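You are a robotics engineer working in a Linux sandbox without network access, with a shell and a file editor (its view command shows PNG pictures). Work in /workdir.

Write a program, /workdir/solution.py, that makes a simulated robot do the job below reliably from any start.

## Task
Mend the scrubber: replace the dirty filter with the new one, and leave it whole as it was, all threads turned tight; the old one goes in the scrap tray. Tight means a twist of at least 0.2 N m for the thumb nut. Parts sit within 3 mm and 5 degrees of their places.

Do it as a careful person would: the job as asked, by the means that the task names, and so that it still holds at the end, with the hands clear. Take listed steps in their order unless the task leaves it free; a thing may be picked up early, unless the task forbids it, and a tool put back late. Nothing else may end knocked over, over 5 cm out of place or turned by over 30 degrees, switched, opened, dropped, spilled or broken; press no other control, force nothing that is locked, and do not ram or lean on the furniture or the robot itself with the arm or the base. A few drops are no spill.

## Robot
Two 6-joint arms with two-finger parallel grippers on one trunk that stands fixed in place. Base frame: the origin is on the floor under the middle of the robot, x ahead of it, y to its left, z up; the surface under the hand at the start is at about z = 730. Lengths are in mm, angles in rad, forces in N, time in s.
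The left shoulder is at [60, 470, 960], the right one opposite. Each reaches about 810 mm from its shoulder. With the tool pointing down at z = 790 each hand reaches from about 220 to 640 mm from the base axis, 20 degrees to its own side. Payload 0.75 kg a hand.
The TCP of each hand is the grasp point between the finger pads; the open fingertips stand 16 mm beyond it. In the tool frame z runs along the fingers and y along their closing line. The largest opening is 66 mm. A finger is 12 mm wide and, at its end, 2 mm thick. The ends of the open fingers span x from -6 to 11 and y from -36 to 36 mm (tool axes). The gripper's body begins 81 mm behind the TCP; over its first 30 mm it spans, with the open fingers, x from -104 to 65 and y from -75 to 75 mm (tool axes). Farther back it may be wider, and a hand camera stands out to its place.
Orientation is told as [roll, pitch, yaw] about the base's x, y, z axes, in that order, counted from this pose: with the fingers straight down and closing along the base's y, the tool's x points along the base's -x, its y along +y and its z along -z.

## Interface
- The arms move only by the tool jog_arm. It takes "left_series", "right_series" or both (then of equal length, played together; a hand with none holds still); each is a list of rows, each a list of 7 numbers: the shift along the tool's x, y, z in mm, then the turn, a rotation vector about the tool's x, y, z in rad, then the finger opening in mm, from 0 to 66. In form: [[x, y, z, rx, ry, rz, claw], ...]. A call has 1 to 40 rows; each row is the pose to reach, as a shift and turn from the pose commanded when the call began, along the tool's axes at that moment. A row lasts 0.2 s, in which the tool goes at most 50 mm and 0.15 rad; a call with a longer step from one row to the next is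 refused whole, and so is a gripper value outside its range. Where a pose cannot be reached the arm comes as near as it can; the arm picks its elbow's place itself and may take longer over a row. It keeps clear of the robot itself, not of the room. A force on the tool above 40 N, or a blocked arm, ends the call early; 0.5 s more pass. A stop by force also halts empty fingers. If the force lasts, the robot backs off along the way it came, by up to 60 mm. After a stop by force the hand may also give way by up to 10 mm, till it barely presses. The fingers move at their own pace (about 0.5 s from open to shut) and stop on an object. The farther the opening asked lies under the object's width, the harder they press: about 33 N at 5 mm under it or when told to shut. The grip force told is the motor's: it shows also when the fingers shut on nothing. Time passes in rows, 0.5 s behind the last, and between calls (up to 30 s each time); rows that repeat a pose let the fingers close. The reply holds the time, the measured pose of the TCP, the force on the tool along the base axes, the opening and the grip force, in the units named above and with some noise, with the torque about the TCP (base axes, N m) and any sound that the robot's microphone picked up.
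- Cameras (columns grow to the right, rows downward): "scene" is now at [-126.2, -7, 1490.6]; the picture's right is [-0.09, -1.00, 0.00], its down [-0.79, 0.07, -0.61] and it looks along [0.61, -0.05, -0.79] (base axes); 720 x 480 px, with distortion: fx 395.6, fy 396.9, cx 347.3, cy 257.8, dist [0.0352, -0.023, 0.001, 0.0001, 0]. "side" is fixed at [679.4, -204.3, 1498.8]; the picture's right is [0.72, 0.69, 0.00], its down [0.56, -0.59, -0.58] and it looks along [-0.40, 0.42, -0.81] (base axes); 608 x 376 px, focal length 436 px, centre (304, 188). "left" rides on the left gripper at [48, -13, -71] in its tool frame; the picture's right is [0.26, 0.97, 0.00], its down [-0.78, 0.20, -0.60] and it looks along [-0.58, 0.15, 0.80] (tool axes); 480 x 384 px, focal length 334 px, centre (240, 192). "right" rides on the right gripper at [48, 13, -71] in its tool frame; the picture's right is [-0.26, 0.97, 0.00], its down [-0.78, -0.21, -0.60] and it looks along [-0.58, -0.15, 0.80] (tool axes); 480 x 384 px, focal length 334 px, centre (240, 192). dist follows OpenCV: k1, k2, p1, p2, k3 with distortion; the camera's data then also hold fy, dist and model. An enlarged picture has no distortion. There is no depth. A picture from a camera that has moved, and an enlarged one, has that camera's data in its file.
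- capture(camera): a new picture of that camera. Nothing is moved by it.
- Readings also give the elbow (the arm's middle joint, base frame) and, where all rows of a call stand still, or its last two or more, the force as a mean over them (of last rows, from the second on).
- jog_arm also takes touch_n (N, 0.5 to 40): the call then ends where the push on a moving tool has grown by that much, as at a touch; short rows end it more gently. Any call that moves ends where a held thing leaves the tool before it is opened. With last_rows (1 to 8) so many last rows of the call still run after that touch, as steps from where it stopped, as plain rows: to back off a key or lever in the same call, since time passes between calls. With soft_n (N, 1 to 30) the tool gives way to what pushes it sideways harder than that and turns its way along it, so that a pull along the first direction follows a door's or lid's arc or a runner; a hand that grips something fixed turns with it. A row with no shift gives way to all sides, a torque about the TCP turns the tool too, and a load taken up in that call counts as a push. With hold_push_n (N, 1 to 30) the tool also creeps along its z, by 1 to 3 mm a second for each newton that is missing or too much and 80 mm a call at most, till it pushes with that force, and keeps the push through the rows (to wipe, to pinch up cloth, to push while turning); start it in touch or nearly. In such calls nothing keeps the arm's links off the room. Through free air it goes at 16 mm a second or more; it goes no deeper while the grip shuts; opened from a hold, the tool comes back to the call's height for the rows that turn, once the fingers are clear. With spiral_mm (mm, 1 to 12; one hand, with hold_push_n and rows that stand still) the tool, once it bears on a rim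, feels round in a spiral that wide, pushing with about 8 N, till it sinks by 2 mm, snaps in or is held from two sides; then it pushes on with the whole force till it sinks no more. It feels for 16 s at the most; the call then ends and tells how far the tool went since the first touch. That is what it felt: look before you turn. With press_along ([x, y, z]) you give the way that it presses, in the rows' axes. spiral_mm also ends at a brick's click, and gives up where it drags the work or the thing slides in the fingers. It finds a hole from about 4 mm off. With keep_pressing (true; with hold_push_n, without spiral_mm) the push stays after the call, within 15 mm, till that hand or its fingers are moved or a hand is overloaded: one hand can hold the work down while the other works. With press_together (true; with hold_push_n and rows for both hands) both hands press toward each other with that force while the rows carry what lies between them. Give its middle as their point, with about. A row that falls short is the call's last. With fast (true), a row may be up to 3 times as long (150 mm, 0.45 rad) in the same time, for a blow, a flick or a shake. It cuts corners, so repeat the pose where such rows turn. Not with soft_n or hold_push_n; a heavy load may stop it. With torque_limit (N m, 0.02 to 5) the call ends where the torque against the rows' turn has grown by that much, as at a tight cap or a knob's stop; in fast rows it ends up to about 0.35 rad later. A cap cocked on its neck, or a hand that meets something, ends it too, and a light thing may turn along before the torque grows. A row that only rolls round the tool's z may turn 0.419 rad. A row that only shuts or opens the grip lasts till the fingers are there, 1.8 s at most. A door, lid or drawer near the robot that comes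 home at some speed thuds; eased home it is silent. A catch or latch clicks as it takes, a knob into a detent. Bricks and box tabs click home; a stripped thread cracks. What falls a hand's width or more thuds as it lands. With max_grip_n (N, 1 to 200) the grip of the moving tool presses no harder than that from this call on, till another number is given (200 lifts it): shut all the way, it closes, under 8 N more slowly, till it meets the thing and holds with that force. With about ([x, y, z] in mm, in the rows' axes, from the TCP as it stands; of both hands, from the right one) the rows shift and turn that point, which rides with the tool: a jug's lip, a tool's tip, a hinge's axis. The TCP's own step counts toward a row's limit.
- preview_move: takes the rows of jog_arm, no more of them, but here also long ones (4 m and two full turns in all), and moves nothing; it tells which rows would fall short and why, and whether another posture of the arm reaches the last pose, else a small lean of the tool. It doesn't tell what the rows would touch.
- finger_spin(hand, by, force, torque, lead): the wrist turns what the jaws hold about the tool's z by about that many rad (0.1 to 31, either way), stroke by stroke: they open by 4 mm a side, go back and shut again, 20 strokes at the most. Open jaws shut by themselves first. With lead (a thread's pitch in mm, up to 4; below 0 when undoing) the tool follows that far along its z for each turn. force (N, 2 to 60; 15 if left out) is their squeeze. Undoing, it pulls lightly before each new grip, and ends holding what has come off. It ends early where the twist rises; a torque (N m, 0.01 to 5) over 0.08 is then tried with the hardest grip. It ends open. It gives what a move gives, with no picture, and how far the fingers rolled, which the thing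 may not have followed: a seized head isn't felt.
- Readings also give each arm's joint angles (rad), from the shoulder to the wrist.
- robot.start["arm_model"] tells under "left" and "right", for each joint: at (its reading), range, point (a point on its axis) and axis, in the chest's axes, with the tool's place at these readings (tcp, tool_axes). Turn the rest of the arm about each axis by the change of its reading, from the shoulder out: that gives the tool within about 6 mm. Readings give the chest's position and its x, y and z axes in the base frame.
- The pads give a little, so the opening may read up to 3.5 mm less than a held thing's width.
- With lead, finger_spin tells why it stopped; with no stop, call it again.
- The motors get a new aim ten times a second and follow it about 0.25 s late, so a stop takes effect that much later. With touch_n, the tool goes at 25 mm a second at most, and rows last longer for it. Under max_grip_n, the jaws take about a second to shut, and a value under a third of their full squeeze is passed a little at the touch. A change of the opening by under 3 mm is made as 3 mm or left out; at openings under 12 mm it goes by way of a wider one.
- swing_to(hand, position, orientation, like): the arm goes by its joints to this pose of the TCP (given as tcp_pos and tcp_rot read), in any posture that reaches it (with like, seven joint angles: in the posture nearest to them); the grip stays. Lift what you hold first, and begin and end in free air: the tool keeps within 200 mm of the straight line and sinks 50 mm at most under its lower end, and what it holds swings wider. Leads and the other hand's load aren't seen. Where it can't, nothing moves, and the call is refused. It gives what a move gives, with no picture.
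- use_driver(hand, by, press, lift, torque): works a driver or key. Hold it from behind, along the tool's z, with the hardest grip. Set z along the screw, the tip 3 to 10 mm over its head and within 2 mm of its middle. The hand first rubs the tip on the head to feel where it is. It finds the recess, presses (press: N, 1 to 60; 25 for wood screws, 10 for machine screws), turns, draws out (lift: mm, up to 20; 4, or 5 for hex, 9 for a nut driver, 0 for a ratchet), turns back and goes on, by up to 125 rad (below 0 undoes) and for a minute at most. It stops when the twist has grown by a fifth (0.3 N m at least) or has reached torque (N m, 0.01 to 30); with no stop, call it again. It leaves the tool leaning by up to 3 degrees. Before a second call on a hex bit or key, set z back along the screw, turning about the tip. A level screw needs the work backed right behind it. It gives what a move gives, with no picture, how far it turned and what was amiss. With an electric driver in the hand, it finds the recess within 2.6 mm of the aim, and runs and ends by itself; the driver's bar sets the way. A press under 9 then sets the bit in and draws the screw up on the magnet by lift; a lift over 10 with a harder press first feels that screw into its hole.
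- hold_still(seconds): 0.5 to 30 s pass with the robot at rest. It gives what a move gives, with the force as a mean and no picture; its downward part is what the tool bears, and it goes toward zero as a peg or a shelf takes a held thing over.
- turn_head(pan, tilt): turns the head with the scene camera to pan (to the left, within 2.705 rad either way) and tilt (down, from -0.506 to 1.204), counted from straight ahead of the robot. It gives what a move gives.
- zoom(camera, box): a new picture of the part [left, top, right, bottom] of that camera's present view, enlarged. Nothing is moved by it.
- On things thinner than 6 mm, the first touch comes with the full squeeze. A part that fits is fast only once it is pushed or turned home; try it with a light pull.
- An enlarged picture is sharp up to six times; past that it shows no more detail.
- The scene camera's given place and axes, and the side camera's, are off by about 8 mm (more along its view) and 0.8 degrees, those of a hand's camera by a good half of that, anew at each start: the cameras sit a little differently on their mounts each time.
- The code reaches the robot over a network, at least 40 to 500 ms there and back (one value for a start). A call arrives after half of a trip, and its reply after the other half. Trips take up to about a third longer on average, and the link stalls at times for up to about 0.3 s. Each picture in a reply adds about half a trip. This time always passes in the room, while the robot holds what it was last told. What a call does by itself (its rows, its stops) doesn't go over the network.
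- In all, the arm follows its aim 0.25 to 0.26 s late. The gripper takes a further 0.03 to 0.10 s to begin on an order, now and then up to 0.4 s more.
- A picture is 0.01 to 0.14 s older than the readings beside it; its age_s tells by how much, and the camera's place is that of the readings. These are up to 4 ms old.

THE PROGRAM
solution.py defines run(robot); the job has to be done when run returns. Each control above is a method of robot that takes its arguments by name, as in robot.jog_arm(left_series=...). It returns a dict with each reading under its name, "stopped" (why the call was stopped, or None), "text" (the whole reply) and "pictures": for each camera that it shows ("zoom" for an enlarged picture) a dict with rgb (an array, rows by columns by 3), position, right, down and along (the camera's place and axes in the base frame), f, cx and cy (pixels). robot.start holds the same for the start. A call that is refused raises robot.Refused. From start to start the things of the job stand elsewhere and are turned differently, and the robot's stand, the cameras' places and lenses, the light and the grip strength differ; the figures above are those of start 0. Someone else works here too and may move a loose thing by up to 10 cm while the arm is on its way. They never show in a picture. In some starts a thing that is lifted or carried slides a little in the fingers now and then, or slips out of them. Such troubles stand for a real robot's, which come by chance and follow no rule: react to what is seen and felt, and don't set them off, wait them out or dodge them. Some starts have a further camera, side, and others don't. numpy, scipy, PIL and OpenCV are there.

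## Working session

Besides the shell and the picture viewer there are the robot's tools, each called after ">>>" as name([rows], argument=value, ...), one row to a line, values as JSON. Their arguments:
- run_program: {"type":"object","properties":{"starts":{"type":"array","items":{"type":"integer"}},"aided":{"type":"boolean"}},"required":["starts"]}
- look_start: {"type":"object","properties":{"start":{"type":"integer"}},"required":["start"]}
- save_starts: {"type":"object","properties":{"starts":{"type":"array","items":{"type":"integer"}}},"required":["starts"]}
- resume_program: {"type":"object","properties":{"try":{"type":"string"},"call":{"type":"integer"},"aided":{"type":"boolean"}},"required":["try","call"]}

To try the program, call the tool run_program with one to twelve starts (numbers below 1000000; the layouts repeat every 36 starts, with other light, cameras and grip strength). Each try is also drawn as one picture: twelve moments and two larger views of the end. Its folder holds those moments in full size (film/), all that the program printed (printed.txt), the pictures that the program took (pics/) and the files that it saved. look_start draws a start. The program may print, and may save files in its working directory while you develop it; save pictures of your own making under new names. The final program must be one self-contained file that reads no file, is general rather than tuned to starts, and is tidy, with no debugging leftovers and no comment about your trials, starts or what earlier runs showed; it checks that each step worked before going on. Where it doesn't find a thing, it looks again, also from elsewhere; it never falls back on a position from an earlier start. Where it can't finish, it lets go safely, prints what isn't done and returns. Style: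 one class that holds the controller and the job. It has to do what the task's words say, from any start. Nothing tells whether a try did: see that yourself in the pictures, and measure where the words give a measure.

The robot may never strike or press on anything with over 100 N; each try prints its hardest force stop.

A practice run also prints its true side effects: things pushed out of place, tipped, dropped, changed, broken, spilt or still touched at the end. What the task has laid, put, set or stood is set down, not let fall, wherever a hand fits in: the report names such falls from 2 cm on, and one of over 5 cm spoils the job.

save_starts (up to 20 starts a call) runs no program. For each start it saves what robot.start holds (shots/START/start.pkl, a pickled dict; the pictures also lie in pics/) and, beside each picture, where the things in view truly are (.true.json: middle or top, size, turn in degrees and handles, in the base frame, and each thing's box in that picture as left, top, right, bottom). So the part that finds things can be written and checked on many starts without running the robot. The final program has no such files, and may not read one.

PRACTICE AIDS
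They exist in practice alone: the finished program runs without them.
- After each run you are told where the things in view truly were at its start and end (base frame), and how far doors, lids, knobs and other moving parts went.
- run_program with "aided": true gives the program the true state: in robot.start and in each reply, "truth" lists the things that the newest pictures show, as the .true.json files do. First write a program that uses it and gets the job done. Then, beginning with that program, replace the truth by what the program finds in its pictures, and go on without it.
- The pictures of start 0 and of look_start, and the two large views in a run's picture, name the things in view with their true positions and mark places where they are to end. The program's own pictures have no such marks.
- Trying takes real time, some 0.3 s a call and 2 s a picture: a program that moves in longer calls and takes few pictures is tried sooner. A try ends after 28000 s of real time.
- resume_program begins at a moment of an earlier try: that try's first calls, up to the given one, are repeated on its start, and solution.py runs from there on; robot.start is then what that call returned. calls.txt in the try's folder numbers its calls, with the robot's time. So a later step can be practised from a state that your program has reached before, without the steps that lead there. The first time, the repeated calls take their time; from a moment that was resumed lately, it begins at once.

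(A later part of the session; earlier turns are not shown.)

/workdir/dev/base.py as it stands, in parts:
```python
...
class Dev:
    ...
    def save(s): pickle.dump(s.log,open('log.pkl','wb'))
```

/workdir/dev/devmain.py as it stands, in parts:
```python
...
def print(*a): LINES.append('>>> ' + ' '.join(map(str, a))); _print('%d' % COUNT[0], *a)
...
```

```bash
cd /workdir/dev; sed -n 281,529p job.py; cat devmain.py
```

```text
        for _ in range(6):
            self.bear(arm, 0.6)
            self.expect(self.settle(arm, self.over_nut(nut.stud, max(nut.rise - 1, 0.3), arm.q[5], along), 1.1, 2.5, 0.1),
                        f'the hand did not come round the {nut.name}')
            self.bear(arm, 0.5)
            closed = abs(self.grip(arm, 0, force) + 0.5 - nut.width) < 3
            x, _, height = (inv(self.tool(arm)) @ self.on_stack(nut.stud))[:3, 3] - (along, 0, TIP)
            if closed and (nut.rise == THREAD or abs(x) < 1.8 and 2 < height < nut.rise + 9.5):
                return
            self.expect(closed or height > nut.rise + 9.5, f'the fingers did not close on the {nut.name}')
            self.grip(arm, self.opening(nut))
        raise InterruptedError(f'the {nut.name} does not come to the middle of the pads')

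    def twirl(self, nut, to):
        """Turns the gripped nut until the last joint has this reading, and keeps count of its turns."""
        arm, start = self.left, self.left.q[5]
        try:
            self.roll(arm, to)
        finally:
            nut.rise = np.clip(nut.rise + (arm.q[5] - start) * PITCH / (2 * np.pi), 0, THREAD)

    def stroke(self, nut, rise):
        """Turns a loose nut toward this height, as far as the wrist goes, with a light grip that does not rock the scrubber."""
        self.grip_nut(nut, LIGHT, CENTRED)
        self.twirl(nut, np.clip(self.left.q[5] + (rise - nut.rise) * 2 * np.pi / PITCH, -STROKE, STROKE))

    def turn_back(self, nut, reading):
        """Opens, turns back well clear of the fan, and tells how high the nut is seen to stand."""
        arm = self.left
        if (arm.aim - arm.q)[1] > 0.9 * PLAY[1]:
            self.bear(arm, 0.5)
        self.grip(arm, self.opening(nut))
        self.lift(arm, self.over_nut(nut.stud, nut.rise + 7, reading)[2, 3])
        self.roll(arm, reading)
        rise = self.nut_rise(nut)
        self.expect(rise is not None, f'the {nut.name} is not seen on its stud')
        nut.rise = np.clip(np.clip(nut.rise, rise - 1.8, rise + 1.8), 0, THREAD)
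        return rise

    def loosen(self, nut):
        self.grip_nut(nut, 200, DEEP)
        self.bear(self.left, 1.5)
        self.twirl(nut, 0.9 - STROKE)
        if self.read(self.left, 'moment')[2] < -0.16:
            nut.rise = 0.0

    def unscrew(self, nut):
        """Turns a nut off its stud and keeps it in the hand; the fingers stay shut after a stroke that may have freed it."""
        self.reach_nut(nut, -STROKE)
        for _ in range(20):
            if nut.rise < 0.1:
                self.loosen(nut)
            elif nut.rise < THREAD - 0.5:
                self.stroke(nut, THREAD - 0.35)
            else:
                self.stroke(nut, THREAD + 1)
                if self.lift_off(nut):
                    return self.left
            self.turn_back(nut, -STROKE)
        raise InterruptedError(f'the {nut.name} does not come off')

    def lift_off(self, nut):
        """Lifts the gripped nut from its stud, and puts it back if the scrubber comes along; tells whether it came alone."""
        arm, x = self.left, nut.stud
        self.expect(abs(self.grip(arm, 0) + 1 - nut.width) < 4, f'the fingers lost the {nut.name}')
        tool = self.tool(arm)
        arm.load, arm.held, nut.stud = nut, inv(tool) @ level(yaw_of(tool), self.on_stack(x, THREAD)[:3, 3]), None
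        self.lift(arm, tool[2, 3] + 9)
        picture = self.snap(arm)
        self.check_hold(arm, picture)
        share, pose = self.stance(arm, picture)
        risen, along = (self.tool(arm) - tool)[2, 3], apply(inv(self.scrubber.pose) @ pose, (x, 0, STUD_TOP))[2] - STUD_TOP
        if risen > 5 and (share < 0.35 or along < risen / 2):
            return True
        self.lift(arm, tool[2, 3] - 1, -1)
        arm.load, nut.stud, nut.rise = None, x, THREAD - 0.4
        return False

    def start_nut(self, arm, x):
        """Sets the nut in the hand on a stud; a first touch beside the hole tells how deep the nut sits in the fingers."""
        nut, tip = arm.load, STUD_TOP - self.stack_top(self.layers)

        def goal(z, aside=0j):
            tool = self.over_nut(x, z, STROKE)
            return shift(*(self.on_stack(x, z) - tool @ arm.held)[:3, 3]) @ tool @ shift(aside.real, aside.imag)

        def measure(depth_doubt):
            picture = self.snap(arm)
            self.expect(self.check_hold(arm, picture, depth_doubt) and self.sits_well(arm), f'the {nut.name} has slid in the fingers')
            self.sight(arm, picture)

        self.travel(arm, goal(35))
        measure(2)
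        self.settle(arm, goal(tip + 12), 2, 4)
        measure(2)
        self.dab(arm, goal(tip, 4j), 10, 0.1)
        measure(2)
        self.expect(abs(self.height_on_studs(arm) - tip) < 4, f'the {nut.name} did not meet its stud')
        eye = self.tool(arm) @ self.mount(arm)
        arm.held = inv(self.tool(arm)) @ at_height(nut, self.load_pose(arm), eye, self.on_stack(z=tip)[2, 3])
        for aside in np.r_[0, 0, 0.7 * DABS[:7]]:
            self.lift(arm, self.tool(arm)[2, 3] + 8)
            self.dab(arm, goal(tip, aside), 10, 0.1)
            measure(0.03)
            *off, rise = (inv(self.on_stack(x)) @ self.load_pose(arm))[:3, 3]
            if tip - 4.5 < rise < tip - 1.5 and np.hypot(*off) < 2.5:
                arm.load, nut.stud, nut.rise = None, x, THREAD
                self.bear(arm, 1.5)
                self.twirl(nut, STROKE - 1.5)
                self.turn_back(nut, STROKE)
                return
        raise InterruptedError(f'the {nut.name} did not find its stud')

    def wrench(self, nut):
        """Turns a nut on with the full grip until the fingers slip a little; tells the twist that was reached."""
        arm, twists = self.left, [0, 0]
        self.grip_nut(nut, 200, DEEP)
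        self.bear(arm, 1.5)
        gap, height, end = self.read(arm, 'finger_gap'), self.tool(arm)[2, 3], arm.q[5] - 1.8
        while arm.q[5] > end and self.read(arm, 'finger_gap') > gap - 0.7 and self.tool(arm)[2, 3] < height + 3:
            self.play_rows(arm, [level(0.06 if max(twists) > FIRM else 0.2)] * 3)
            arm.aim[5] = arm.q[5]
            twists.append(self.read(arm, 'moment')[2])
            if max(twists[:-1]) <= FIRM < twists[-1]:
                end = arm.q[5] - 0.33
        return np.convolve(twists, np.ones(3) / 3).max()

    def screw_down(self, nut):
        """Runs a started nut down to just over the fan, since a light grip would slip off there, and turns it tight twice over."""
        arm, twists = self.left, [0]
        for _ in range(22):
            if nut.rise > 0.15:
                self.stroke(nut, 0.08)
                self.turn_back(nut, STROKE)
                continue
            twist, nut.rise = self.wrench(nut), 0.0
            rise = self.turn_back(nut, STROKE)
            if twist < FIRM:
                continue
            if rise > 2.5:
                self.set_aside(self.unscrew(nut))
                raise InterruptedError(f'the {nut.name} bound on its thread')
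            twists, nut.rise = sorted(twists + [twist]), 0.0
            if twists[-2] > TIGHT or len(twists) > 4 and twists[-1] > TIGHT:
                self.move(arm, shift(z=30) @ self.tool(arm), pace=7)
                return
        raise RuntimeError(f'the {nut.name} could not be turned tight')

    # The job

    def take(self, thing):
        """The arm that holds the thing, after taking it from wherever it is."""
        for arm in self.arms:
            if arm.load is thing:
                return arm
        if thing.lost or thing.pose is None and not thing.stud and thing not in self.layers:
            self.search(thing)
        if thing.stud:
            return self.unscrew(thing)
        return self.take_off(thing) if thing in self.layers else self.pick(thing)

    def take_to_fit(self, thing):
        """Gets the thing straight into the left hand, by way of the board where that needs a new grip."""
        for _ in range(4):
            arm = self.take(thing)
            if self.sits_well(arm):
                return arm
            self.set_aside(arm)
        raise InterruptedError(f'the {thing.name} does not sit well in the hand')

    def fasten(self, nut, x):
        if nut.stud:
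            self.reach_nut(nut, STROKE)
        else:
            self.start_nut(self.take_to_fit(nut), x)
        self.screw_down(nut)

    def prepare(self):
        for arm in self.arms:
            self.rest(arm)
        self.find_scrubber()
        self.tune_cameras()

    def finish(self):
        for thing in (self.old, self.tray):
            self.view(self.left, self.old.pose, 130)
            if not self.look(self.left, thing, FAR):
                self.search(thing)
        if not self.in_tray(self.old.pose, 25):
            self.scrap(self.take(self.old))
        if not self.sight_again():
            raise RuntimeError('the scrubber does not look whole')
        for arm in self.arms:
            self.rest(arm)

    def steps(self):
        left, right = self.nuts
        return [('find the scrubber', self.prepare),
                ('take off the left nut', lambda: self.set_aside(self.take(left))),
                ('take off the right nut', lambda: self.set_aside(self.take(right))),
                ('take off the fan', lambda: self.set_aside(self.take(self.fan))),
                ('take off the cartridge', lambda: self.set_aside(self.take(self.cartridge))),
                ('lay the dirty filter in the scrap tray', lambda: self.scrap(self.take(self.old))),
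                ('fit the new filter', lambda: self.put_on(self.take_to_fit(self.new))),
                ('fit the cartridge', lambda: self.put_on(self.take_to_fit(self.cartridge))),
                ('fit the fan', lambda: self.put_on(self.take_to_fit(self.fan))),
                ('tighten the left nut', lambda: self.fasten(left, -STUD)),
                ('tighten the right nut', lambda: self.fasten(right, STUD)),
                ('check the work', self.finish)]

    def back_off(self):
        """Lifts the hands off the work; those without a load first let go of what they grip."""
        for arm in self.arms:
            if self.tool(arm)[2, 3] < self.state[26] + 135:
                if not arm.load and self.read(arm, 'finger_gap') > 20:
                    self.grip(arm, arm.opening)
                self.move(arm, shift(z=40) @ self.tool(arm), pace=4)

    def attempt(self, step):
        for tries in range(8):
            try:
                if tries:
                    self.back_off()
                    if self.scrubber.pose is not None and not self.left.load and any(nut.stud for nut in self.nuts):
                        self.expect(self.sight_again(), 'the scrubber is not seen on its seat')
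                return step()
            except InterruptedError as trouble:
                print(f'Trying again: {trouble}.')
        raise RuntimeError('it went wrong too often')

    def give_up(self):
        """Sets down what the hands hold and takes them out of the way."""
        for action in (self.back_off, lambda: [self.set_aside(arm) for arm in self.arms if arm.load],
                       lambda: [self.rest(arm) for arm in self.arms]):
            try:
                action()
            except (InterruptedError, RuntimeError, self.robot.Refused) as trouble:
                print(f'While letting go: {trouble}.')

    def run(self):
        steps = self.steps()
        for index, (_, step) in enumerate(steps):
            try:
                self.attempt(step)
            except (RuntimeError, self.robot.Refused) as trouble:
                self.give_up()
                print(f'Stopped because {trouble}. Not done: {"; ".join(name for name, _ in steps[index:])}.')
                return
        print('The scrubber has its new filter, both nuts are tight and the dirty filter lies in the scrap tray.')


import pickle, os, time, traceback
np.set_printoptions(precision=1, suppress=True, linewidth=200)
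NAMES = {'air scrubber base': 'base', 'scrap tray': 'tray', 'scrubber fan': 'fan', 'carbon cartridge': 'cart', 'dirty filter': 'old', 'filter': 'new', 'thumb nut': 'nut'}
LOG, TRUTH, COUNT, LASTFIT, SHOWN, LINES = [], {}, [0], [None], {}, []
_locate, _print = locate, print
def print(*a): LINES.append('>>> ' + ' '.join(map(str, a))); _print('%d' % COUNT[0], *a)
def locate(picture, guess, shape, spread, *a):
    fit = _locate(picture, guess, shape, spread, *a)
    LASTFIT[0] = fit; fit.off = misfit(inv(guess) @ fit.pose, np.eye(4)) * [1, 1, 1, 57.3, 57.3, 57.3]; fit.id = len([1 for l in LOG if l[0] == 'fit'])
    LOG.append(('fit', dict(fit=vars(fit), guess=guess, shape=shape, spread=spread, call=COUNT[0], pic={k: (np.packbits(v) if k == 'mask' else v) for k, v in picture.items() if k not in ('soft', 'field', 'rgb')}), {}))
    return fit
def fs():
    f = LASTFIT[0]; return '#%d %.2f %s' % (f.id, f.share, f.off)
def ps(p): return '%s y%.0f t%.1f' % (p[:3, 3], np.degrees(yaw_of(p)), np.degrees(tilt_of(p)))
D = [1, 1, 1, 57.3, 57.3, 57.3]
PATCH, FAIL = '', []
class Dev(Job):
    depth = 0
    def say(self, *a): LINES.append(' '.join(map(str, ('%d t%.0f' % (COUNT[0], self.reply['time']), *a))))
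    def call(self, name, **arguments):
        reply = super().call(name, **arguments); COUNT[0] += 1
        LOG.append((name, arguments, {k: v for k, v in reply.items() if k != 'pictures'}))
        if reply.get('stopped'): self.say('STOP', reply['stopped'].replace('stopped in ', '').replace('the force on the tool changed by as much as was asked', 'touch').split('; the commanded')[0][:150])
        for w in ('thud', 'crack', 'click'):
            if w in reply.get('text', ''): self.say('SOUND', w)
        if reply.get('truth'): self.truths(reply['truth'])
        if self.reply['time'] > CAP: raise SystemError('cap')
        return reply
    def truths(self, truth):
        out = []
        for n, short in NAMES.items():
            now = [(*map(int, t['centre']), int(t['yaw']), int(t['tilt'])) for t in truth if t['name'] == n]
            new = [v for v in now if not any(abs(np.subtract(v, w)).max() <= 1 for w in SHOWN.get(n, []))]
            if new: out.append('%s %s' % (short, ' '.join(','.join(map(str, v)) for v in new))); SHOWN[n] = now if len(now) > 1 or short != 'nut' else (SHOWN.get(n, []) + now)[-2:]
        if out: self.say('   TRUE', '; '.join(out))
    def sight(self, arm, *a, **k):
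        r = super().sight(arm, *a, **k)
        self.say('sight', arm.hand, r, fs(), 's%.0f' % self.surprise, self.state[24:27], '%.1f' % np.degrees(self.state[27]), np.round(self.bias(arm) * 1e3).astype(int), (inv(self.on_stack()) @ self.load_pose(arm))[:3, 3] if arm.load else ''); return r
    def look(self, arm, thing, *a, **k):
        r = super().look(arm, thing, *a, **k); self.say('look', arm.hand, thing.name, r, fs(), ps(thing.pose)); return r
    def check_hold(self, arm, *a, **k):
        r = super().check_hold(arm, *a, **k); off = self.hold_for(arm.load) @ arm.held
        self.say('hold', arm.load.name, r, fs(), misfit(off, np.eye(4)) * D); return r
    def nut_rise(self, nut):
        r = super().nut_rise(nut); self.say('rise', r if r is None else round(r, 2), 'exp %.2f' % nut.rise, fs()); return r
    def spots(self, picture, thing, *a):
        r = super().spots(picture, thing, *a); self.say('spots', thing.name, '; '.join('%.2f %s' % (s.merit, ps(s.pose)) for s in r)); return r
    def plan_grasp(self, thing):
        r = super().plan_grasp(thing); self.say('plan', thing.name, r[0].hand, r[1], r[2][:3, 3], ps(thing.pose)); return r
    def free_place(self, arm, *a):
        r = super().free_place(arm, *a); self.say('place', arm.load.name, ps(r)); return r
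    def settle(self, arm, goal, *a, **k):
        n = COUNT[0]; self.depth += 1
        try: r = super().settle(arm, goal, *a, **k)
        finally: self.depth -= 1
        if COUNT[0] > n: self.say('settle', COUNT[0] - n, r, misfit(goal, self.tool(arm)) * D)
        return r
    def move(self, arm, *goals, **k):
        r = super().move(arm, *goals, **k)
        if not self.depth and k.get('pace', 22) < 7: self.say('move', 'press' * k.get('pressing', 0), self.tool(arm)[:3, 3], misfit(goals[-1], self.tool(arm)) * D, self.read(arm, 'wrist_force'))
        return r
    def lift(self, arm, z):
        n = COUNT[0]; super().lift(arm, z); self.say('lift', COUNT[0] - n, '%.1f' % (self.tool(arm)[2, 3] - z))
    def wrench(self, nut):
        r = super().wrench(nut); self.say('wrench %.3f' % r); return r
    def dab(self, arm, goal, *a):
        super().dab(arm, goal, *a); self.say('dab', misfit(goal, self.tool(arm)) * D, self.read(arm, 'wrist_force'), 'h %.1f' % self.height_on_studs(arm))
    def play_rows(self, arm, aims, **k):
        r = super().play_rows(arm, aims, **k)
        if all(abs(a[:3, 3]).max() < 1e-9 for a in aims) and arm.gap < 20: self.say('roll', 'J7 %.3f' % arm.q[5], 'gap', self.read(arm, 'finger_gap'), self.read(arm, 'grasp_force'), 'F', self.read(arm, 'wrist_force'), 'M', self.read(arm, 'moment')[2], self.tool(arm)[:3, 3])
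        return r
    def steps(self):
        out = []
        for i, (name, step) in list(enumerate(super().steps()))[FIRST:LAST + 1]:
            def wrapped_step(i=i, name=name, step=step):
                self.say('=====', i, name)
                pickle.dump((COUNT[0], {k: v for k, v in vars(self).items() if k != 'robot'}), open('ck_%d_%d.pkl' % (i, COUNT[0]), 'wb'))
                if FAIL: FAIL.pop(); raise InterruptedError('test')
                return step()
            out.append((name, wrapped_step))
        return out
def run(robot):
    if RESUME:
        j = Dev.__new__(Dev); COUNT[0], d = pickle.load(open(RESUME, 'rb')); vars(j).update(d); j.robot = robot
        if abs(robot.start['time'] - j.reply['time']) > 1.5:
            j.reply = robot.start
            for a in j.arms:
                a.q = np.array(j.read(a, 'joint angles'))[JOINTS]; a.aim = a.q.copy()
        exec(PATCH)
    else:
        j = Dev(robot); j.truths(robot.start.get('truth', []))
    try: j.run()
    except Exception: print(traceback.format_exc())
    finally:
        print('t', j.reply['time'], 'cpu %.0f' % time.process_time())
        pickle.dump(LOG, open('log.pkl', 'wb')); open('trace.txt', 'w').write('\n'.join(LINES) + '\n')
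```

```bash
cd /workdir/dev; cat see.py cat.py
```

```text
from types import SimpleNamespace

import cv2
import numpy as np
from scipy.optimize import lsq_linear
from scipy.spatial.transform import Rotation


def turn(vector):
    return Rotation.from_rotvec(vector).as_matrix()


def turn_of(matrix):
    return Rotation.from_matrix(matrix).as_rotvec()


def frame(rotation=np.eye(3), position=(0, 0, 0)):
    pose = np.eye(4)
    pose[:3, :3], pose[:3, 3] = rotation, position
    return pose


def apply(pose, points):
    return np.asarray(points) @ pose[:3, :3].T + pose[:3, 3]


inv = np.linalg.inv


def level(yaw, position=(0, 0, 0)):
    return frame(turn([0, 0, yaw]), position)


def shift(x=0.0, y=0.0, z=0.0):
    return frame(position=(x, y, z))


def hanging(yaw, position=(0, 0, 0)):
    """A pose of the tool with the fingers straight down."""
    return frame(turn([0, 0, yaw]) @ np.diag([-1.0, 1.0, -1.0]), position)


def yaw_of(pose):
    return np.arctan2(-pose[0, 1], pose[1, 1])


def tilt_of(pose):
    return np.arccos(np.clip(pose[2, 2], -1, 1))


def wrapped(angle, period=2 * np.pi):
    return (angle + period / 2) % period - period / 2


def misfit(goal, pose):
    """The shift and the turn that lead from the pose to the goal."""
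    return np.r_[goal[:3, 3] - pose[:3, 3], turn_of(goal[:3, :3] @ pose[:3, :3].T)]


def nudged(pose, step):
    return frame(turn(step[3:]) @ pose[:3, :3], pose[:3, 3] + step[:3])


def camera_of(picture):
    axes = np.array([picture['right'], picture['down'], picture['along']]).T
    return frame(Rotation.from_matrix(axes).as_matrix(), picture['position'])


def pixels(picture, points):
    """Pixel indices of points given in the camera's frame."""
    flat = points[..., :2] / np.maximum(points[..., 2:], 1.0)
    return flat * picture['f'] + (picture['cx'] - 0.5, picture['cy'] - 0.5)


def ring(x, a, b, r, z, step=2.0):
    """Points and tangents round a level, rounded rectangle of half sides a, b (a circle if a = b = r)."""
    rows = []
    for k in range(4):
        u, v = (b, a) if k % 2 else (a, b)
        n, m = int(2 * (v - r) / step), max(int(1.6 * r / step), 4 if r == a else 2)
        side = [(u, (v - r) * ((2 * i + 1) / n - 1), 0, 1) for i in range(n)]
        bend = [(u - r + r * np.cos(t), v - r + r * np.sin(t), -np.sin(t), np.cos(t))
                for t in (np.arange(m) + 0.5) * np.pi / 2 / m]
        rows += [((px + 1j * py) * 1j ** k + x, (tx + 1j * ty) * 1j ** k) for px, py, tx, ty in side + bend]
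    p, t = np.array(rows).T
    return np.c_[p.real, p.imag, np.full(len(p), z), t.real, t.imag, np.zeros(len(p))]


def hidden(solids, points, eye):
    """Which points lie behind one of the solids as seen from the eye."""
    ray = eye - points
    ray /= np.linalg.norm(ray, axis=1)[:, None]
    q = points[:, None] + np.r_[0.6, 1.2, 2:30:1.5, 30:120:3][:, None] * ray[:, None]
    out = np.zeros(len(points), bool)
    for x, a, b, r, z0, z1 in solids:
        out |= ((beyond(q, x, a, b, r) < -0.1) & (q[..., 2] > z0 - 0.01) & (q[..., 2] < z1 - 0.01)).any(1)
    return out


def outline(shape, eye):
    """The edges of a shape that show from the eye: rows of a point and its tangent."""
    levels = {s[:4] + (z,) for s in shape['solids'] for z in s[4:]} | set(shape['marks'])
    parts = [ring(*level) for level in sorted(levels)]
    for x, a, b, r, z0, z1 in shape['solids']:
        rim = ring(x, a, b, r, z0, 0.25)
        facing = (eye[0] - rim[:, 0]) * rim[:, 4] - (eye[1] - rim[:, 1]) * rim[:, 3] > 0
        for p in rim[facing != np.roll(facing, 1)]:
            parts += [[[p[0], p[1], z, 0, 0, 1]] for z in np.arange(z0 + 1, z1 - 0.5, 2)]
    edges = np.vstack(parts)
    return edges[~hidden(shape['solids'], edges[:, :3], eye)]


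def in_view(picture, uv, margin=3):
    """Which pixels lie in the picture and are not masked."""
    h, w = picture['rgb'].shape[:2]
    inside = (uv[..., 0] > margin) & (uv[..., 0] < w - 1 - margin) & (uv[..., 1] > margin) & (uv[..., 1] < h - 1 - margin)
    if 'mask' in picture:
        inside &= ~picture['mask'][np.clip(uv[..., 1], 0, h - 1).astype(int), np.clip(uv[..., 0], 0, w - 1).astype(int)]
    return inside


def edge_gaps(picture, pose, edges, reach):
    """How far the picture's edges lie from the drawn ones, and how that changes with the pose."""
    if 'soft' not in picture:
        picture['soft'] = cv2.GaussianBlur(picture['rgb'].astype(np.float32), (0, 0), 0.7)
    points = apply(pose, edges[:, :3])
    uv = pixels(picture, points)
    along = pixels(picture, points + 0.1 * edges[:, 3:] @ pose[:3, :3].T) - uv
    along /= np.linalg.norm(along, axis=1)[:, None] + 1e-9
    normal = along[:, ::-1] * (1, -1)
    steps = np.arange(-reach - 1.5, reach + 1.6, 0.5)
    line = uv[:, None] + steps[:, None] * normal[:, None]
    profile = sum(cv2.remap(picture['soft'], (line + k * along[:, None]).astype(np.float32), None, cv2.INTER_LINEAR,
                            borderMode=cv2.BORDER_REPLICATE) for k in (-1.2, 0, 1.2)) / 3
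    slope, steps = np.linalg.norm(profile[:, 2:] - profile[:, :-2], axis=2), steps[1:-1]
    a, b, c = slope[:, :-2], slope[:, 1:-1], slope[:, 2:]
    merit = np.sqrt(b) * np.exp(-0.5 * (steps[1:-1] / (0.8 * reach)) ** 2) * ((b >= a) & (b >= c))
    i, k = np.arange(len(uv)), merit.argmax(1)
    a, b, c = a[i, k], b[i, k], c[i, k]
    gap = steps[k + 1] + 0.25 * (a - c) / np.minimum(a - 2 * b + c, -1e-6)
    seen = in_view(picture, uv)
    weight = seen * (merit[i, k] > 0) * np.clip((b - 2.5) / 6, 0, 1)
    grad = np.c_[normal, -(normal * points[:, :2]).sum(1) / points[:, 2]] * picture['f'] / points[:, 2:]
    return np.where(weight > 0, gap, 0), weight, np.c_[grad, np.cross(points - pose[:3, 3], grad)], seen


def refine(picture, pose, edges, guess, spread, reaches=(6, 4, 3, 2, 2, 1.5)):
    """Fits a pose (camera's frame) to the picture's edges; spread holds the doubts of the guess in its own axes."""
    axes = np.kron(np.eye(2), guess[:3, :3])
    stiff = axes / np.square(spread) @ axes.T
    for reach in reaches:
        gap, weight, slope, seen = edge_gaps(picture, pose, edges, reach)
        step, noise = np.zeros(6), max(0.45, reach / 3.5)
        for _ in range(6):
            w = weight / (1 + ((gap - slope @ step) / (1.5 * noise)) ** 2) ** 2 / (2 * noise) ** 2
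            firmness = slope.T @ (slope * w[:, None])
            step = np.linalg.solve(firmness + stiff, slope.T @ (w * gap) - stiff @ misfit(pose, guess))
        pose = nudged(pose, step)
    good = weight * np.exp(-((gap - slope @ step) / 0.8) ** 2)
    return SimpleNamespace(pose=pose, share=good.sum() / max(seen.sum(), 0.3 * len(seen)), good=good, edges=edges,
                           firmness=firmness)


def edge_field(picture, blur):
    """Local edge direction as a doubled angle, nearly independent of contrast."""
    if picture.get('field') is None:
        image = cv2.GaussianBlur(np.sqrt(picture['rgb'].astype(np.float32) + 10), (0, 0), 1.0)
        g = cv2.Sobel(image, -1, 1, 0) + 1j * cv2.Sobel(image, -1, 0, 1)
        field = (g * g).sum(2) / ((abs(g) ** 2).sum(2) + 6.0)
        if 'mask' in picture:
            field[picture['mask']] = 0
        picture['field'] = np.dstack([field.real, field.imag]).astype(np.float32)
    return cv2.GaussianBlur(picture['field'], (0, 0), blur)


def rate(picture, field, rotations, positions, edges):
    """How well the edges agree with the picture for each of many poses (camera's frame)."""
    scores, (f, cx, cy) = [], (float(picture[key]) for key in ('f', 'cx', 'cy'))
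    points, tangents = edges[:, :3].T.astype(np.float32), edges[:, 3:].T.astype(np.float32)
    for i in range(0, len(positions), 4000):
        turned = rotations[i:i + 4000].astype(np.float32)
        p, t = turned @ points + positions[i:i + 4000, :, None].astype(np.float32), turned @ tangents
        x, y = p[:, 0] / p[:, 2], p[:, 1] / p[:, 2]
        dx, dy = t[:, 0] - x * t[:, 2], t[:, 1] - y * t[:, 2]
        seen = cv2.remap(field, x * f + (cx - 0.5), y * f + (cy - 0.5), cv2.INTER_LINEAR)
        scores.append(((seen[..., 0] * (dy * dy - dx * dx) - seen[..., 1] * 2 * dx * dy) / (dx * dx + dy * dy + 1e-6)).mean(1))
    return np.concatenate(scores)


def anneal(picture, pose, edges, spread, seed, count=1200):
    """Random search round a pose; spread holds the doubts along the thing's axes and about them, through its middle."""
    rng, spread = np.random.default_rng(seed), np.array(spread, float)
    scale = picture['f'] / np.linalg.norm(pose[:3, 3])
    edges, middle = edges[::max(1, len(edges) // 130)], edges[:, :3].mean(0)
    offsets = rng.normal(size=(3 * count, 6)) * spread
    jitter = max(spread[:3].max() * scale / 2.5, 2.5)
    share = 0.4
    while True:
        rotations = pose[:3, :3] @ turn(offsets[:, 3:])
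        positions = apply(pose, offsets[:, :3] + middle) - rotations @ middle
        score = rate(picture, edge_field(picture, jitter), rotations, positions, edges)
        score -= 0.006 * score.max() * np.square(offsets / spread).sum(1)
        best = np.argsort(-score)[:count // 15]
        if jitter < 1.5:
            return [frame(rotations[i], positions[i]) for i in best[:12:4]]
        kept = offsets[rng.choice(best, count)]
        offsets = kept + 0.35 * (offsets[rng.choice(best, count)] - offsets[rng.choice(best, count)]) + rng.normal(size=(count, 6)) * spread * share * 0.3
        jitter, share = jitter * 0.8, share * 0.8


def locate(picture, guess, shape, spread, enough=0.0):
    """The pose of a shape in the camera's frame, searched for round a guess, and anew while too few edges agree."""
    def fit_from(pose, *reaches):
        return refine(picture, pose, outline(shape, inv(pose)[:3, 3]), guess, spread, *reaches)

    best = fit_from(guess)
    for seed in range(6):
        pose, doubts = (best.pose, np.minimum(spread, 5)) if seed % 2 else (guess, spread)
        starts = anneal(picture, pose, outline(shape, inv(pose)[:3, 3]), doubts, seed)
        best = max(best, *map(fit_from, starts), key=lambda fit: fit.share)
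        if best.share > enough:
            break
    return fit_from(best.pose, (3, 2, 1.5))


def beyond(points, x, a, b, r):
    """How far points lie outside a rounded rectangle, seen from above (below zero inside)."""
    u, v = abs(points[..., 0] - x) - a + r, abs(points[..., 1]) - b + r
    return np.hypot(np.maximum(u, 0), np.maximum(v, 0)) + np.minimum(np.maximum(u, v), 0) - r


def grid(a, b, step):
    """Level points round the origin, out to the half sides a and b."""
    x, y = np.meshgrid(np.arange(-(a // step), a // step + 1) * step, np.arange(-(b // step), b // step + 1) * step)
    return np.dstack([x, y, 0 * x])


def likeness(tones, tone, slack):
    return np.exp(-0.5 * np.square((tones - tone) / slack).sum(-1))


def tones_on(picture, plane, half_sides):
    """Points on a plane (camera's frame), their tones counted from that of the wood, and which of them are in view."""
    points = grid(*half_sides, 2.0)
    uv = pixels(picture, apply(plane, points)).astype(np.float32)
    soft = cv2.GaussianBlur(picture['rgb'], (0, 0), 0.6 * picture['f'] / np.linalg.norm(plane[:3, 3]))
    logs, seen = np.log(cv2.remap(soft, uv, None, cv2.INTER_LINEAR) + 12.0), in_view(picture, uv)
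    tones, wood = np.dstack([logs.mean(2), logs[..., 0] - logs[..., 1], logs[..., 1] - logs[..., 2]]), np.array(WOOD)
    for _ in range(3):
        weight = likeness(tones, wood, (0.4, 0.1, 0.1)) * seen + 1e-12
        wood = (tones * weight[..., None]).sum((0, 1)) / weight.sum()
    return points, tones - wood, seen


def has_colour(picture, pose, thing):
    """Whether the top of a thing at this pose (camera's frame) shows about its own tint."""
    points, tones, seen = tones_on(picture, pose @ shift(z=thing.height), (130, 130))
    face = seen & (beyond(points, *thing.face) < -1.5) & (beyond(points, *thing.window) > 2)
    return face.any() and abs(np.median(tones[face, 2]) - thing.tone[2]) < 0.55


def coloured_spots(picture, plane, half_sides, thing, count=4):
    """Poses on a plane (camera's frame) where the picture has the colour and the pattern of the thing's top, with scores."""
    points, tones, seen = tones_on(picture, plane @ shift(z=thing.height), half_sides)
    like = likeness(tones, thing.tone, (0.4, 0.17, 0.22)) * seen
    bare = np.maximum(like, likeness(tones, 0, (0.3, 0.1, 0.1)))

    def mean_over(patch, image=like):
        return cv2.filter2D(image.astype(np.float32), -1, patch / max(patch.sum(), 1), borderType=cv2.BORDER_CONSTANT)

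    yaws, scores = np.arange(1 if thing.round else 18) * np.pi / 18, []
    for yaw in yaws:
        near = apply(level(-yaw), grid(thing.face[1] * 1.4 + 10, thing.face[1] * 1.4 + 10, 2.0))
        face, window = beyond(near, *thing.face), beyond(near, *thing.window)
        ends = [(face < -1) & (window > 1) & (side * near[..., 0] >= 0) for side in (-1, 1)]
        ends = [mean_over(end) / np.maximum(mean_over(end, seen), 0.6) for end in ends]
        scores.append(np.minimum(*ends) * (1 - mean_over(window < -2, bare)) * (1 - 0.7 * mean_over((face > 2) & (face < 10))))
    best, turns, spots = np.max(scores, 0), np.argmax(scores, 0), []
    for _ in range(count):
        at = np.unravel_index(best.argmax(), best.shape)
        spots.append((best[at], plane @ level(yaws[turns[at]], points[at])))
        best[np.linalg.norm(points - points[at], axis=2) < thing.width] = 0
    return spots


TABLE = 730
STUD, STUD_TOP = 36, 92
PITCH, THREAD = 1.0, 6.0
BRACKETS = (0, 68, 50, 1)
WOOD = (4.6, 0.25, 0.26)
NEAR, FAR, ASKEW = (3, 3, 3, 0.02, 0.02, 0.04), (10, 10, 5, 0.03, 0.03, 0.1), (12, 12, 10, 0.25, 0.2, 0.15)
DABS = np.r_[0, 1.3 * np.exp(2j * np.pi * np.array([0, 3, 1, 4, 2, 5]) / 6), 2.6 * np.exp(2j * np.pi * np.arange(0, 30, 3) / 10)]
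STROKE, LIGHT = 2.75, 10
CENTRED, DEEP = 1.1, 2.8  # where a nut is gripped along the tool's x: near the wrist's axis, or well within the pads
FIRM, TIGHT = 0.15, 0.2 + 0.045  # N m, with the friction of the last joint


def disc(r, x=0):
    return x, r, r, r


def catalogue():
    """The things of the job, each with its origin in the middle of its underside.

    An outline (x, a, b, r) is a rounded rectangle. A shape has solids (an outline between two heights) and marks (an
    outline at one height). A tone is a brightness and two tints, as logarithms and counted from the board's wood.
    A wish is the place, counted from the scrubber, where a thing is best set aside.
    """
    def thing(name, face, window, height, tone, solids, marks, share=0.5, depth=0, wish=None):
        return SimpleNamespace(name=name, face=face, window=window, height=height, tone=tone, share=share, depth=depth,
                               shape=dict(solids=solids, marks=marks), width=2 * face[2], round=face[1] == face[2],
                               wish=wish, pose=None, lost=False, stud=None, rise=0.0)

    def slab(name, window, height, depth, tone, wish):
        marks = [(*mark, height) for mark in (window, disc(3.5, -STUD), disc(3.5, STUD))]
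        return thing(name, block, window, height, tone, [(*block, 0, height)], marks, 0.5, depth, wish)

    def nut(name, wish):
        return thing(name, disc(12.5), disc(2), 13, (-0.25, 0.03, 0.76), [(*disc(12.5), 4, 13)], [(*disc(3.3), 13)], 0.3, 7.5, wish)

    block, pane, rim, orange = (0, 46, 27, 4), (0, 27, 23, 0.5), (0, 67, 51, 8), (0.04, 0.25, 0.76)
    slots = [(x, 2, 21, 0.5, 28) for x in range(-24, 25, 8)]
    return (thing('scrubber', block, disc(23), 84, orange, [(0, 56, 38, 4, 0, 4), (*block, 4, 28)], slots, 0.45),
            thing('scrap tray', rim, disc(1), 24, (-0.28, 1.0, -0.17), [(*rim, 0, 24)], [], 0.4),
            slab('dirty filter', pane, 18, 12, (0, -0.04, 0.08), (45, -135)),
            slab('new filter', pane, 18, 12, (0.8, -0.24, -0.24), (45, -135)),
            slab('cartridge', pane, 22, 14, (0, -0.24, -0.23), (-98, -112)),
            slab('fan', disc(23), 16, 10.5, orange, (-180, -112)),
            nut('left nut', (-30, -135)), nut('right nut', (-30, -90)))


def at_height(thing, pose, eye, z):
    """The pose moved along the eye's line of sight to this height: a small thing's size tells its distance badly."""
    ray = apply(pose, (0, 0, thing.height)) - eye[:3, 3]
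    return shift(*ray * (z - pose[2, 3]) / ray[2]) @ pose


def skin(thing):
    """Points round the bottom and the top of a thing."""
    return np.vstack([ring(*thing.face, z, 8.0)[:, :3] for z in (0, thing.height)])
```

```bash
cd /workdir/dev; ls ../runs | tail -8; python - <<'E'
import pickle,glob,re,collections
import numpy as np
for d in sorted(glob.glob('../runs/02[1-9]*')):
    try: L=pickle.load(open(d+'/log.pkl','rb'))
    except Exception as e: continue
    n=0
    for name,a,r in L:
        if name=='fit': continue
        n+=1
        t=r.get('text','')
        if 'out of reach' in t or 'meet the' in t:
            hand='left' if 'left_series' in a else 'right'
            i=t.find('reach')
            print(d[8:],n,hand,len(a[hand+'_series']),r[hand+'_tcp_pos'],r[hand+'_tcp_rot'],t[:t.find('time:')][:330].replace('\n',' '))
E
```

```text
022_start141
023_start113
024_start113
025_start113
026_start113
027_start113
028_start110
029_start123
021_start116 477 left 7 [246.6, 64.6, 763.6] [0.012, 0.021, -1.581] 
021_start116 478 left 3 [246.4, 64.7, 763.3] [0.011, 0.023, -1.581] 
021_start116 495 left 3 [247.0, 65.0, 761.6] [0.014, 0.019, -1.578] 
021_start116 515 left 3 [247.2, 64.7, 762.2] [0.012, 0.019, -1.581] 
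021_start116 532 left 7 [246.5, 64.5, 763.6] [0.01, 0.018, -1.574] 
021_start116 533 left 3 [246.5, 64.8, 763.3] [0.01, 0.018, -1.574] 
022_start113 240 left 1 [425.5, 31.8, 843.1] [0.11, -0.086, -1.489] 
022_start113 252 left 1 [427.3, 33.4, 842.8] [0.131, -0.077, -1.505] 
022_start139 457 left 8 [254.2, 113.2, 765.7] [0.035, 0.033, -1.655] 
022_start139 458 left 3 [254.1, 113.3, 765.5] [0.035, 0.033, -1.655] 
022_start139 459 left 3 [254.0, 113.5, 765.3] [0.035, 0.035, -1.655] 
022_start139 472 left 7 [254.8, 111.4, 765.7] [0.044, 0.023, -1.66] 
022_start139 491 left 8 [255.8, 112.6, 765.6] [0.038, 0.032, -1.655] 
028_start110 8 left 10 [193.2, 214.9, 852.2] [0.028, 0.023, -1.056] 
028_start110 10 left 11 [192.9, 214.2, 852.3] [0.028, 0.021, -1.054] 
028_start110 12 left 11 [193.0, 214.1, 852.3] [0.028, 0.021, -1.054] 
```

```bash
cd /workdir/dev; python - <<'E'
import pickle,glob,re,collections
import numpy as np
for d,ns in (('028_start110',(6,7,8,10,13,14)),('021_start116',(477,)),('022_start139',(457,)),('022_start113',(240,))):
    L=[l for l in pickle.load(open('../runs/'+d+'/log.pkl','rb')) if l[0]!='fit']
    for n in ns:
        name,a,r=L[n-1]
        print(d,n,name,{k:(v if k[-6:]!='series' else (len(v),v[0],v[-1])) for k,v in a.items()})
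        print('   ',r.get('left_tcp_pos'),r.get('left_joint angles'),r['text'][:500].replace('\n',' | '))
E
head -40 ../runs/028_start110/trace.txt | cut -c1-220
```

```text
028_start110 6 jog_arm {'left_series': (15, [-2.9703, 9.7263, -4.3684, 0.038, -0.0031, 0.1087, 66.0], [-11.8513, 108.5108, 106.0193, 0.0351, -0.0294, 1.5234, 66.0])}
    [194.5, 215.4, 855.6] [1.103, 0.038, 0.0, 2.274, -0.035, 0.852, -0.033] time: 612.5 | left_tcp_pos: [194.5, 215.4, 855.6] | left_tcp_rot: [0.024, 0.023, -1.157] | left_wrist_force: [1.2, -4.4, -1.1] | left_moment: [0.13, 0.07, 0.07] | left_finger_gap: 66.0 | left_grasp_force: 0.0 | left_joint angles: [1.103, 0.038, 0.0, 2.274, -0.035, 0.852, -0.033] | left_elbow: [92.1, 406.9, 1257.9] | right_tcp_pos: [300.2, -362.0, 1002.5] | right_tcp_rot: [0.0, -0.056, 0.072] | right_wrist_force: [0.4, 0.1, -0.6] | right_moment: [0.01, 0.01, 0.03] | right_finger_gap: 66.0 | right_grasp_force: 0.1 | right_join
028_start110 7 capture {'camera': 'left'}
    None None taken
028_start110 8 jog_arm {'left_series': (10, [-1.2466, -4.2298, 10.0268, -0.0005, 0.0317, -0.1115, 66.0], [-9.7606, -24.3599, 15.5389, -0.0295, 0.0485, -1.0017, 66.0])}
    [193.2, 214.9, 852.2] [1.108, 0.047, 0.0, 2.276, -0.037, 0.843, 0.075] time: 613.7 | left_tcp_pos: [193.2, 214.9, 852.2] | left_tcp_rot: [0.028, 0.023, -1.056] | left_wrist_force: [0.2, 2.1, 1.4] | left_moment: [0.11, 0.07, 0.0] | left_finger_gap: 66.0 | left_grasp_force: 0.0 | left_joint angles: [1.108, 0.047, 0.0, 2.276, -0.037, 0.843, 0.075] | left_elbow: [93.0, 403.9, 1257.2] | left hand out of reach, approached as far as the arm can: row 2 (row 2: the arm would meet the robot's body; short by 4.0 mm and 0.122 rad) | right_tcp_pos: [300.2, -362.0, 1002.5] | right_tcp_rot: [0.0, -0.0
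028_start110 10 jog_arm {'left_series': (11, [-2.6965, 0.7831, 2.6895, 0.0274, 0.0388, -0.1036, 40.0], [-27.4363, 3.316, 26.6311, 0.2511, 0.4342, -0.9625, 40.0])}
    [192.9, 214.2, 852.3] [1.11, 0.047, 0.0, 2.276, -0.037, 0.843, 0.08] time: 616.0 | left_tcp_pos: [192.9, 214.2, 852.3] | left_tcp_rot: [0.028, 0.021, -1.054] | left_wrist_force: [-0.7, 2.4, 0.1] | left_moment: [-0.01, -0.01, -0.02] | left_finger_gap: 39.9 | left_grasp_force: 0.0 | left_joint angles: [1.11, 0.047, 0.0, 2.276, -0.037, 0.843, 0.08] | left_elbow: [93.0, 403.9, 1257.2] | left hand out of reach, approached as far as the arm can: row 1 (row 1: the arm would meet the robot's body; short by 4.0 mm and 0.122 rad) | right_tcp_pos: [300.2, -362.0, 1002.5] | right_tcp_rot: [0.0, -
028_start110 13 jog_arm {'left_series': (2, [-6.657, 0.2855, -27.0105, 0.0055, -0.0901, -0.0023, 40.0], [-13.3139, 0.571, -54.021, 0.011, -0.1801, -0.0046, 40.0])}
    [198.5, 202.4, 897.3] [1.108, -0.106, 0.0, 2.276, -0.031, 0.841, 0.077] time: 618.3 | left_tcp_pos: [198.5, 202.4, 897.3] | left_tcp_rot: [0.018, -0.133, -1.053] | left_wrist_force: [0.4, -1.4, -2.1] | left_moment: [-0.09, 0.0, 0.0] | left_finger_gap: 39.9 | left_grasp_force: 0.0 | left_joint angles: [1.108, -0.106, 0.0, 2.276, -0.031, 0.841, 0.077] | left_elbow: [72.0, 445.1, 1265.0] | right_tcp_pos: [300.2, -362.0, 1002.5] | right_tcp_rot: [0.0, -0.056, 0.072] | right_wrist_force: [0.0, -0.1, 0.7] | right_moment: [0.01, 0.0, 0.01] | right_finger_gap: 66.0 | right_grasp_force: 0.1 | right_joint
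028_start110 14 capture {'camera': 'left'}
    None None taken
021_start116 477 jog_arm {'left_series': (7, [-0.2067, -0.1642, 3.7262, 0.0001, -0.0006, -0.0001, 40.0], [2.397, -2.6927, 24.5746, 0.0045, 0.0053, -0.0006, 40.0]), 'touch_n': 25}
    [246.6, 64.6, 763.6] [1.148, 0.641, 0.0, 1.667, -0.026, 0.848, -0.417] time: 846.2 | left_tcp_pos: [246.6, 64.6, 763.6] | left_tcp_rot: [0.012, 0.021, -1.581] | left_wrist_force: [-0.3, 0.5, 2.1] | left_moment: [0.15, 0.06, 0.0] | left_finger_gap: 40.1 | left_grasp_force: 0.0 | left_joint angles: [1.148, 0.641, 0.0, 1.667, -0.026, 0.848, -0.417] | left_elbow: [153.1, 263.2, 1164.9] | left hand out of reach, approached as far as the arm can: row 6 (row 6: the arm would meet the robot's body; short by 3.0 mm and 0.0 rad) | right_tcp_pos: [304.6, -362.1, 1006.0] | right_tcp_rot: [-0.005, -
022_start139 457 jog_arm {'left_series': (8, [-0.2148, -0.226, 3.5226, -0.0002, -0.001, 0.001, 40.0], [2.3693, -3.2929, 26.6671, 0.0008, 0.0028, 0.0109, 40.0]), 'touch_n': 25}
    [254.2, 113.2, 765.7] [1.096, 0.541, 0.0, 1.859, -0.07, 0.754, -0.508] time: 757.8 | left_tcp_pos: [254.2, 113.2, 765.7] | left_tcp_rot: [0.035, 0.033, -1.655] | left_wrist_force: [0.7, -0.3, 2.2] | left_moment: [0.17, 0.09, -0.02] | left_finger_gap: 40.0 | left_grasp_force: 0.1 | left_joint angles: [1.096, 0.541, 0.0, 1.859, -0.07, 0.754, -0.508] | left_elbow: [153.9, 287.0, 1187.2] | left hand out of reach, approached as far as the arm can: row 7 (row 7: the arm would meet the robot's body; short by 4.0 mm and 0.0 rad) | right_tcp_pos: [293.7, -366.0, 1003.9] | right_tcp_rot: [0.005, 
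022_start113 240 jog_arm {'left_series': (1, [0.0, 0.0, 0.0, 0.0, 0.0, 0.0, 66.0], [0.0, 0.0, 0.0, 0.0, 0.0, 0.0, 66.0]), 'max_grip_n': 200}
    [425.5, 31.8, 843.1] [0.89, 0.799, 0.0, 1.061, -0.049, 1.15, -0.578] time: 369.8 | left_tcp_pos: [425.5, 31.8, 843.1] | left_tcp_rot: [0.11, -0.086, -1.489] | left_wrist_force: [2.9, -2.5, 0.1] | left_mean force: [1.91, -1.6, 0.0] | left_moment: [0.11, 0.05, 0.0] | left_finger_gap: 66.0 | left_grasp_force: 0.0 | left_joint angles: [0.89, 0.799, 0.0, 1.061, -0.049, 1.15, -0.578] | left_elbow: [221.2, 271.1, 1125.7] | left hand out of reach, approached as far as the arm can: row 1 (row 1: the arm can't take that pose from this posture; short by 0.0 mm and 0.07 rad) | right_tcp_pos: [289
393 t598 ===== 9 tighten the left nut
394 t602    TRUE tray 401,250,751,-90,0; fan 379,85,815,-90,0; cart 380,85,796,-90,0; old 401,246,752,2,0; new 379,85,776,90,0; nut 203,188,745,-29,0 290,113,745,-15,0
395 t605    TRUE base 380,85,785,-90,0
396 t605 spots left nut 
398 t609 spots left nut 0.59 [206.6 183.6 738.8] y89 t0.0
400 t612 look left left nut True #1 0.63 [-0.1 -0.5 -1.   0.4  0.4  0. ] [206.9 183.7 738.5] y89 t0.0
402 t614 look left left nut True #2 0.52 [-0.   0.  -0.1  0.1  0.2 -0. ] [206.8 183.8 738.7] y89 t0.0
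402 t614 plan left nut left 0.45 [ 8.2  0.  20.2] [206.8 183.8 738.7] y-1 t0.0
404 t616 look left left nut True #3 0.51 [ 0.2 -0.2 -0.6 -0.3  0.2  0. ] [206.9 183.8 738.5] y-1 t0.0
406 t618 settle 2 False [  17.2   -9.6 -114.    18.9   31.8   54.3]
407 t618 look left left nut True #4 0.93 [ 0.1 -0.1 -0.1  0.   0.   0. ] [206.9 183.7 738.7] y-1 t0.0
409 t625 settle 2 True [-1.3  0.4 -0.4  0.1  0.1 -0.4]
410 t627 move  [215.5 182.6 760.5] [-0.4  1.  -0.6  0.2  0.3  0. ] [-2.5, 2.9, 1.9]
413 t630 settle 3 True [-0.2  0.2 -1.1 -0.2 -0.2 -0.3]
414 t631 roll J7 0.527 gap 24.4 32.9 F [-1.1, 2.5, 1.5] M -0.02 [215.5 183.8 759.8]
415 t633    TRUE nut 205,186,764,-29,1
415 t633 move  [217.3 181.9 778.5] [-1.8  1.9 -3.7  0.8  0.6  0.1] [3.6, -4.3, -3.2]
416 t633 hold left nut True #5 0.44 [0.2 0.1 0.2 0.1 1.2 0. ] [  1.6  -0.1  -0.7  -0.2 -24.7  -0.2]
417 t633 spots scrap tray 0.03 [384.5 274.6 738.7] y86 t0.0
417 t633 place left nut [271.4 148.1 738.8] y89 t0.0
418 t640    TRUE nut 266,154,776,61,2
419 t640 hold left nut True #7 0.44 [-0.2  0.   0.5 -0.   0.5  0. ] [  1.2  -0.1  -0.3  -0.2 -24.3  -0.2]
420 t643 STOP row 14 (left hand): touch
420 t643    TRUE nut 265,154,746,62,1
420 t643 move press [269.5 155.4 757.7] [ 1.9  0.7 -4.3  0.2 -0.4  0.6] [-0.1, -2.8, 1.7]
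423 t646 look left left nut False #8 0.57 [1.6 0.3 2.3 0.  0.  0. ] [269.3 147.3 737.1] y89 t0.5
>>> Trying again: the left nut is not where it was set down.
425 t650 move  [270.  156.2 837.4] [ 0.3 -0.2 -0.6  0.3 -0.  -0. ] [-1.6, 0.3, -3.6]
425 t650 ===== 9 tighten the left nut
428 t657 spots left nut 
430 t660 spots left nut 0.48 [268.3 148.8 738.5] y89 t0.0
432 t664 look left left nut True #10 0.77 [ 0.4 -0.9 -0.6  0.1  0.2 -0. ] [269.1 149.3 738.5] y89 t0.0
434 t667 look left left nut True #11 0.73 [ 0.   0.2 -1.   0.   0.2 -0. ] [268.5 149.3 738.4] y89 t0.0
434 t667 plan left nut left 0 [ 1.1  0.  21.8] [268.5 149.3 738.4] y-91 t0.0
436 t671 look left left nut True #12 0.68 [ 0.1  0.4  0.2 -0.4 -0.2 -0. ] [268.9 149.2 738.7] y-91 t0.0
437 t673 settle 1 True [-1.  -1.4 -0.6 -0.   0.1  0. ]
438 t673 look left left nut True #13 0.44 [-0.6 -0.4  0.8 -0.7  0.   0. ] [268.6 149.6 739. ] y-91 t0.0
439 t676 move  [268.2 147.  762.7] [ 0.4  1.5 -0.9  0.2  0.1 -0.3] [0.5, -1.3, 1.4]
441 t678 settle 2 True [ 0.6 -0.5 -0.5 -0.2 -0.3  0.2]
442 t679 roll J7 -0.627 gap 24.4 32.9 F [-1.5, 1.4, 3.2] M 0.02 [268.4 149.2 760.9]
```

```bash
cd /workdir/dev; ls ../runs/028_start110/pics | tail -30; python - <<'E'
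import pickle,glob,re,collections
import numpy as np
L=pickle.load(open('../runs/028_start110/log.pkl','rb'))
n=0
for l in L:
    if l[0]=='fit': 
        f=l[1]['fit']
        if f['id'] in (7,8,10,11): print(f['id'],l[1]['call'],n,f['pose'][:3,3])
    else: n+=1
E
grep -n capture ../runs/028_start110/calls.txt | tail -40 | head -20
```

```text
473_left.json
473_left.png
478_left.json
478_left.png
480_left.json
480_left.png
482_left.json
482_left.png
484_left.json
484_left.png
486_left.json
486_left.png
488_left.json
488_left.png
495_left.json
495_left.png
497_left.json
497_left.png
499_left.json
499_left.png
512_left.json
512_left.png
521_left.json
521_left.png
528_left.json
528_left.png
539_left.json
539_left.png
549_left.json
549_left.png
7 419 26 [ -1.8475257  -17.74751352  91.98874861]
8 423 30 [ -5.47886915 -24.61856618 128.15701297]
10 432 39 [ -9.1752416  -51.55095317 179.84690162]
11 434 41 [-12.3733356  -47.37834471 179.90069917]
324:324 490.8 s capture
332:332 503.1 s capture
336:336 507.3 s capture
338:338 513.1 s capture
341:341 516.6 s capture
345:345 522.6 s capture
347:347 527.8 s capture
361:361 546.4 s capture
365:365 550.1 s capture
367:367 557.8 s capture
369:369 560.1 s capture
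373:373 565.4 s capture
375:375 572.8 s capture
382:382 581.6 s capture
386:386 585.3 s capture
388:388 590.8 s capture
391:391 594.3 s capture
396:396 605.0 s capture
398:398 608.7 s capture
400:400 612.5 s capture
```

```bash
cd /workdir/dev; ls ../runs/028_start110/pics | grep png | head -12; python - <<'E'
from PIL import Image
import numpy as np,glob
im=[Image.open('../runs/028_start110/pics/%d_left.png'%n) for n in (423,432)]
W=Image.new('RGB',(960,384))
for i,a in enumerate(im): W.paste(a,(480*i,0))
W.save('/tmp/a.png')
a=np.array(im[0]); print(a[110:150:4,200:250:5,2]); print(a[110:150:4,200:250:5,1])
E
```

```text
445_left.png
447_left.png
449_left.png
451_left.png
453_left.png
456_left.png
465_left.png
466_zoom.png
469_left.png
473_left.png
478_left.png
480_left.pngTraceback (most recent call last):
  File "<stdin>", line 3, in <module>
    fp = builtins.open(filename, "rb")
FileNotFoundError: [Errno 2] No such file or directory: '../runs/028_start110/pics/423_left.png'
```

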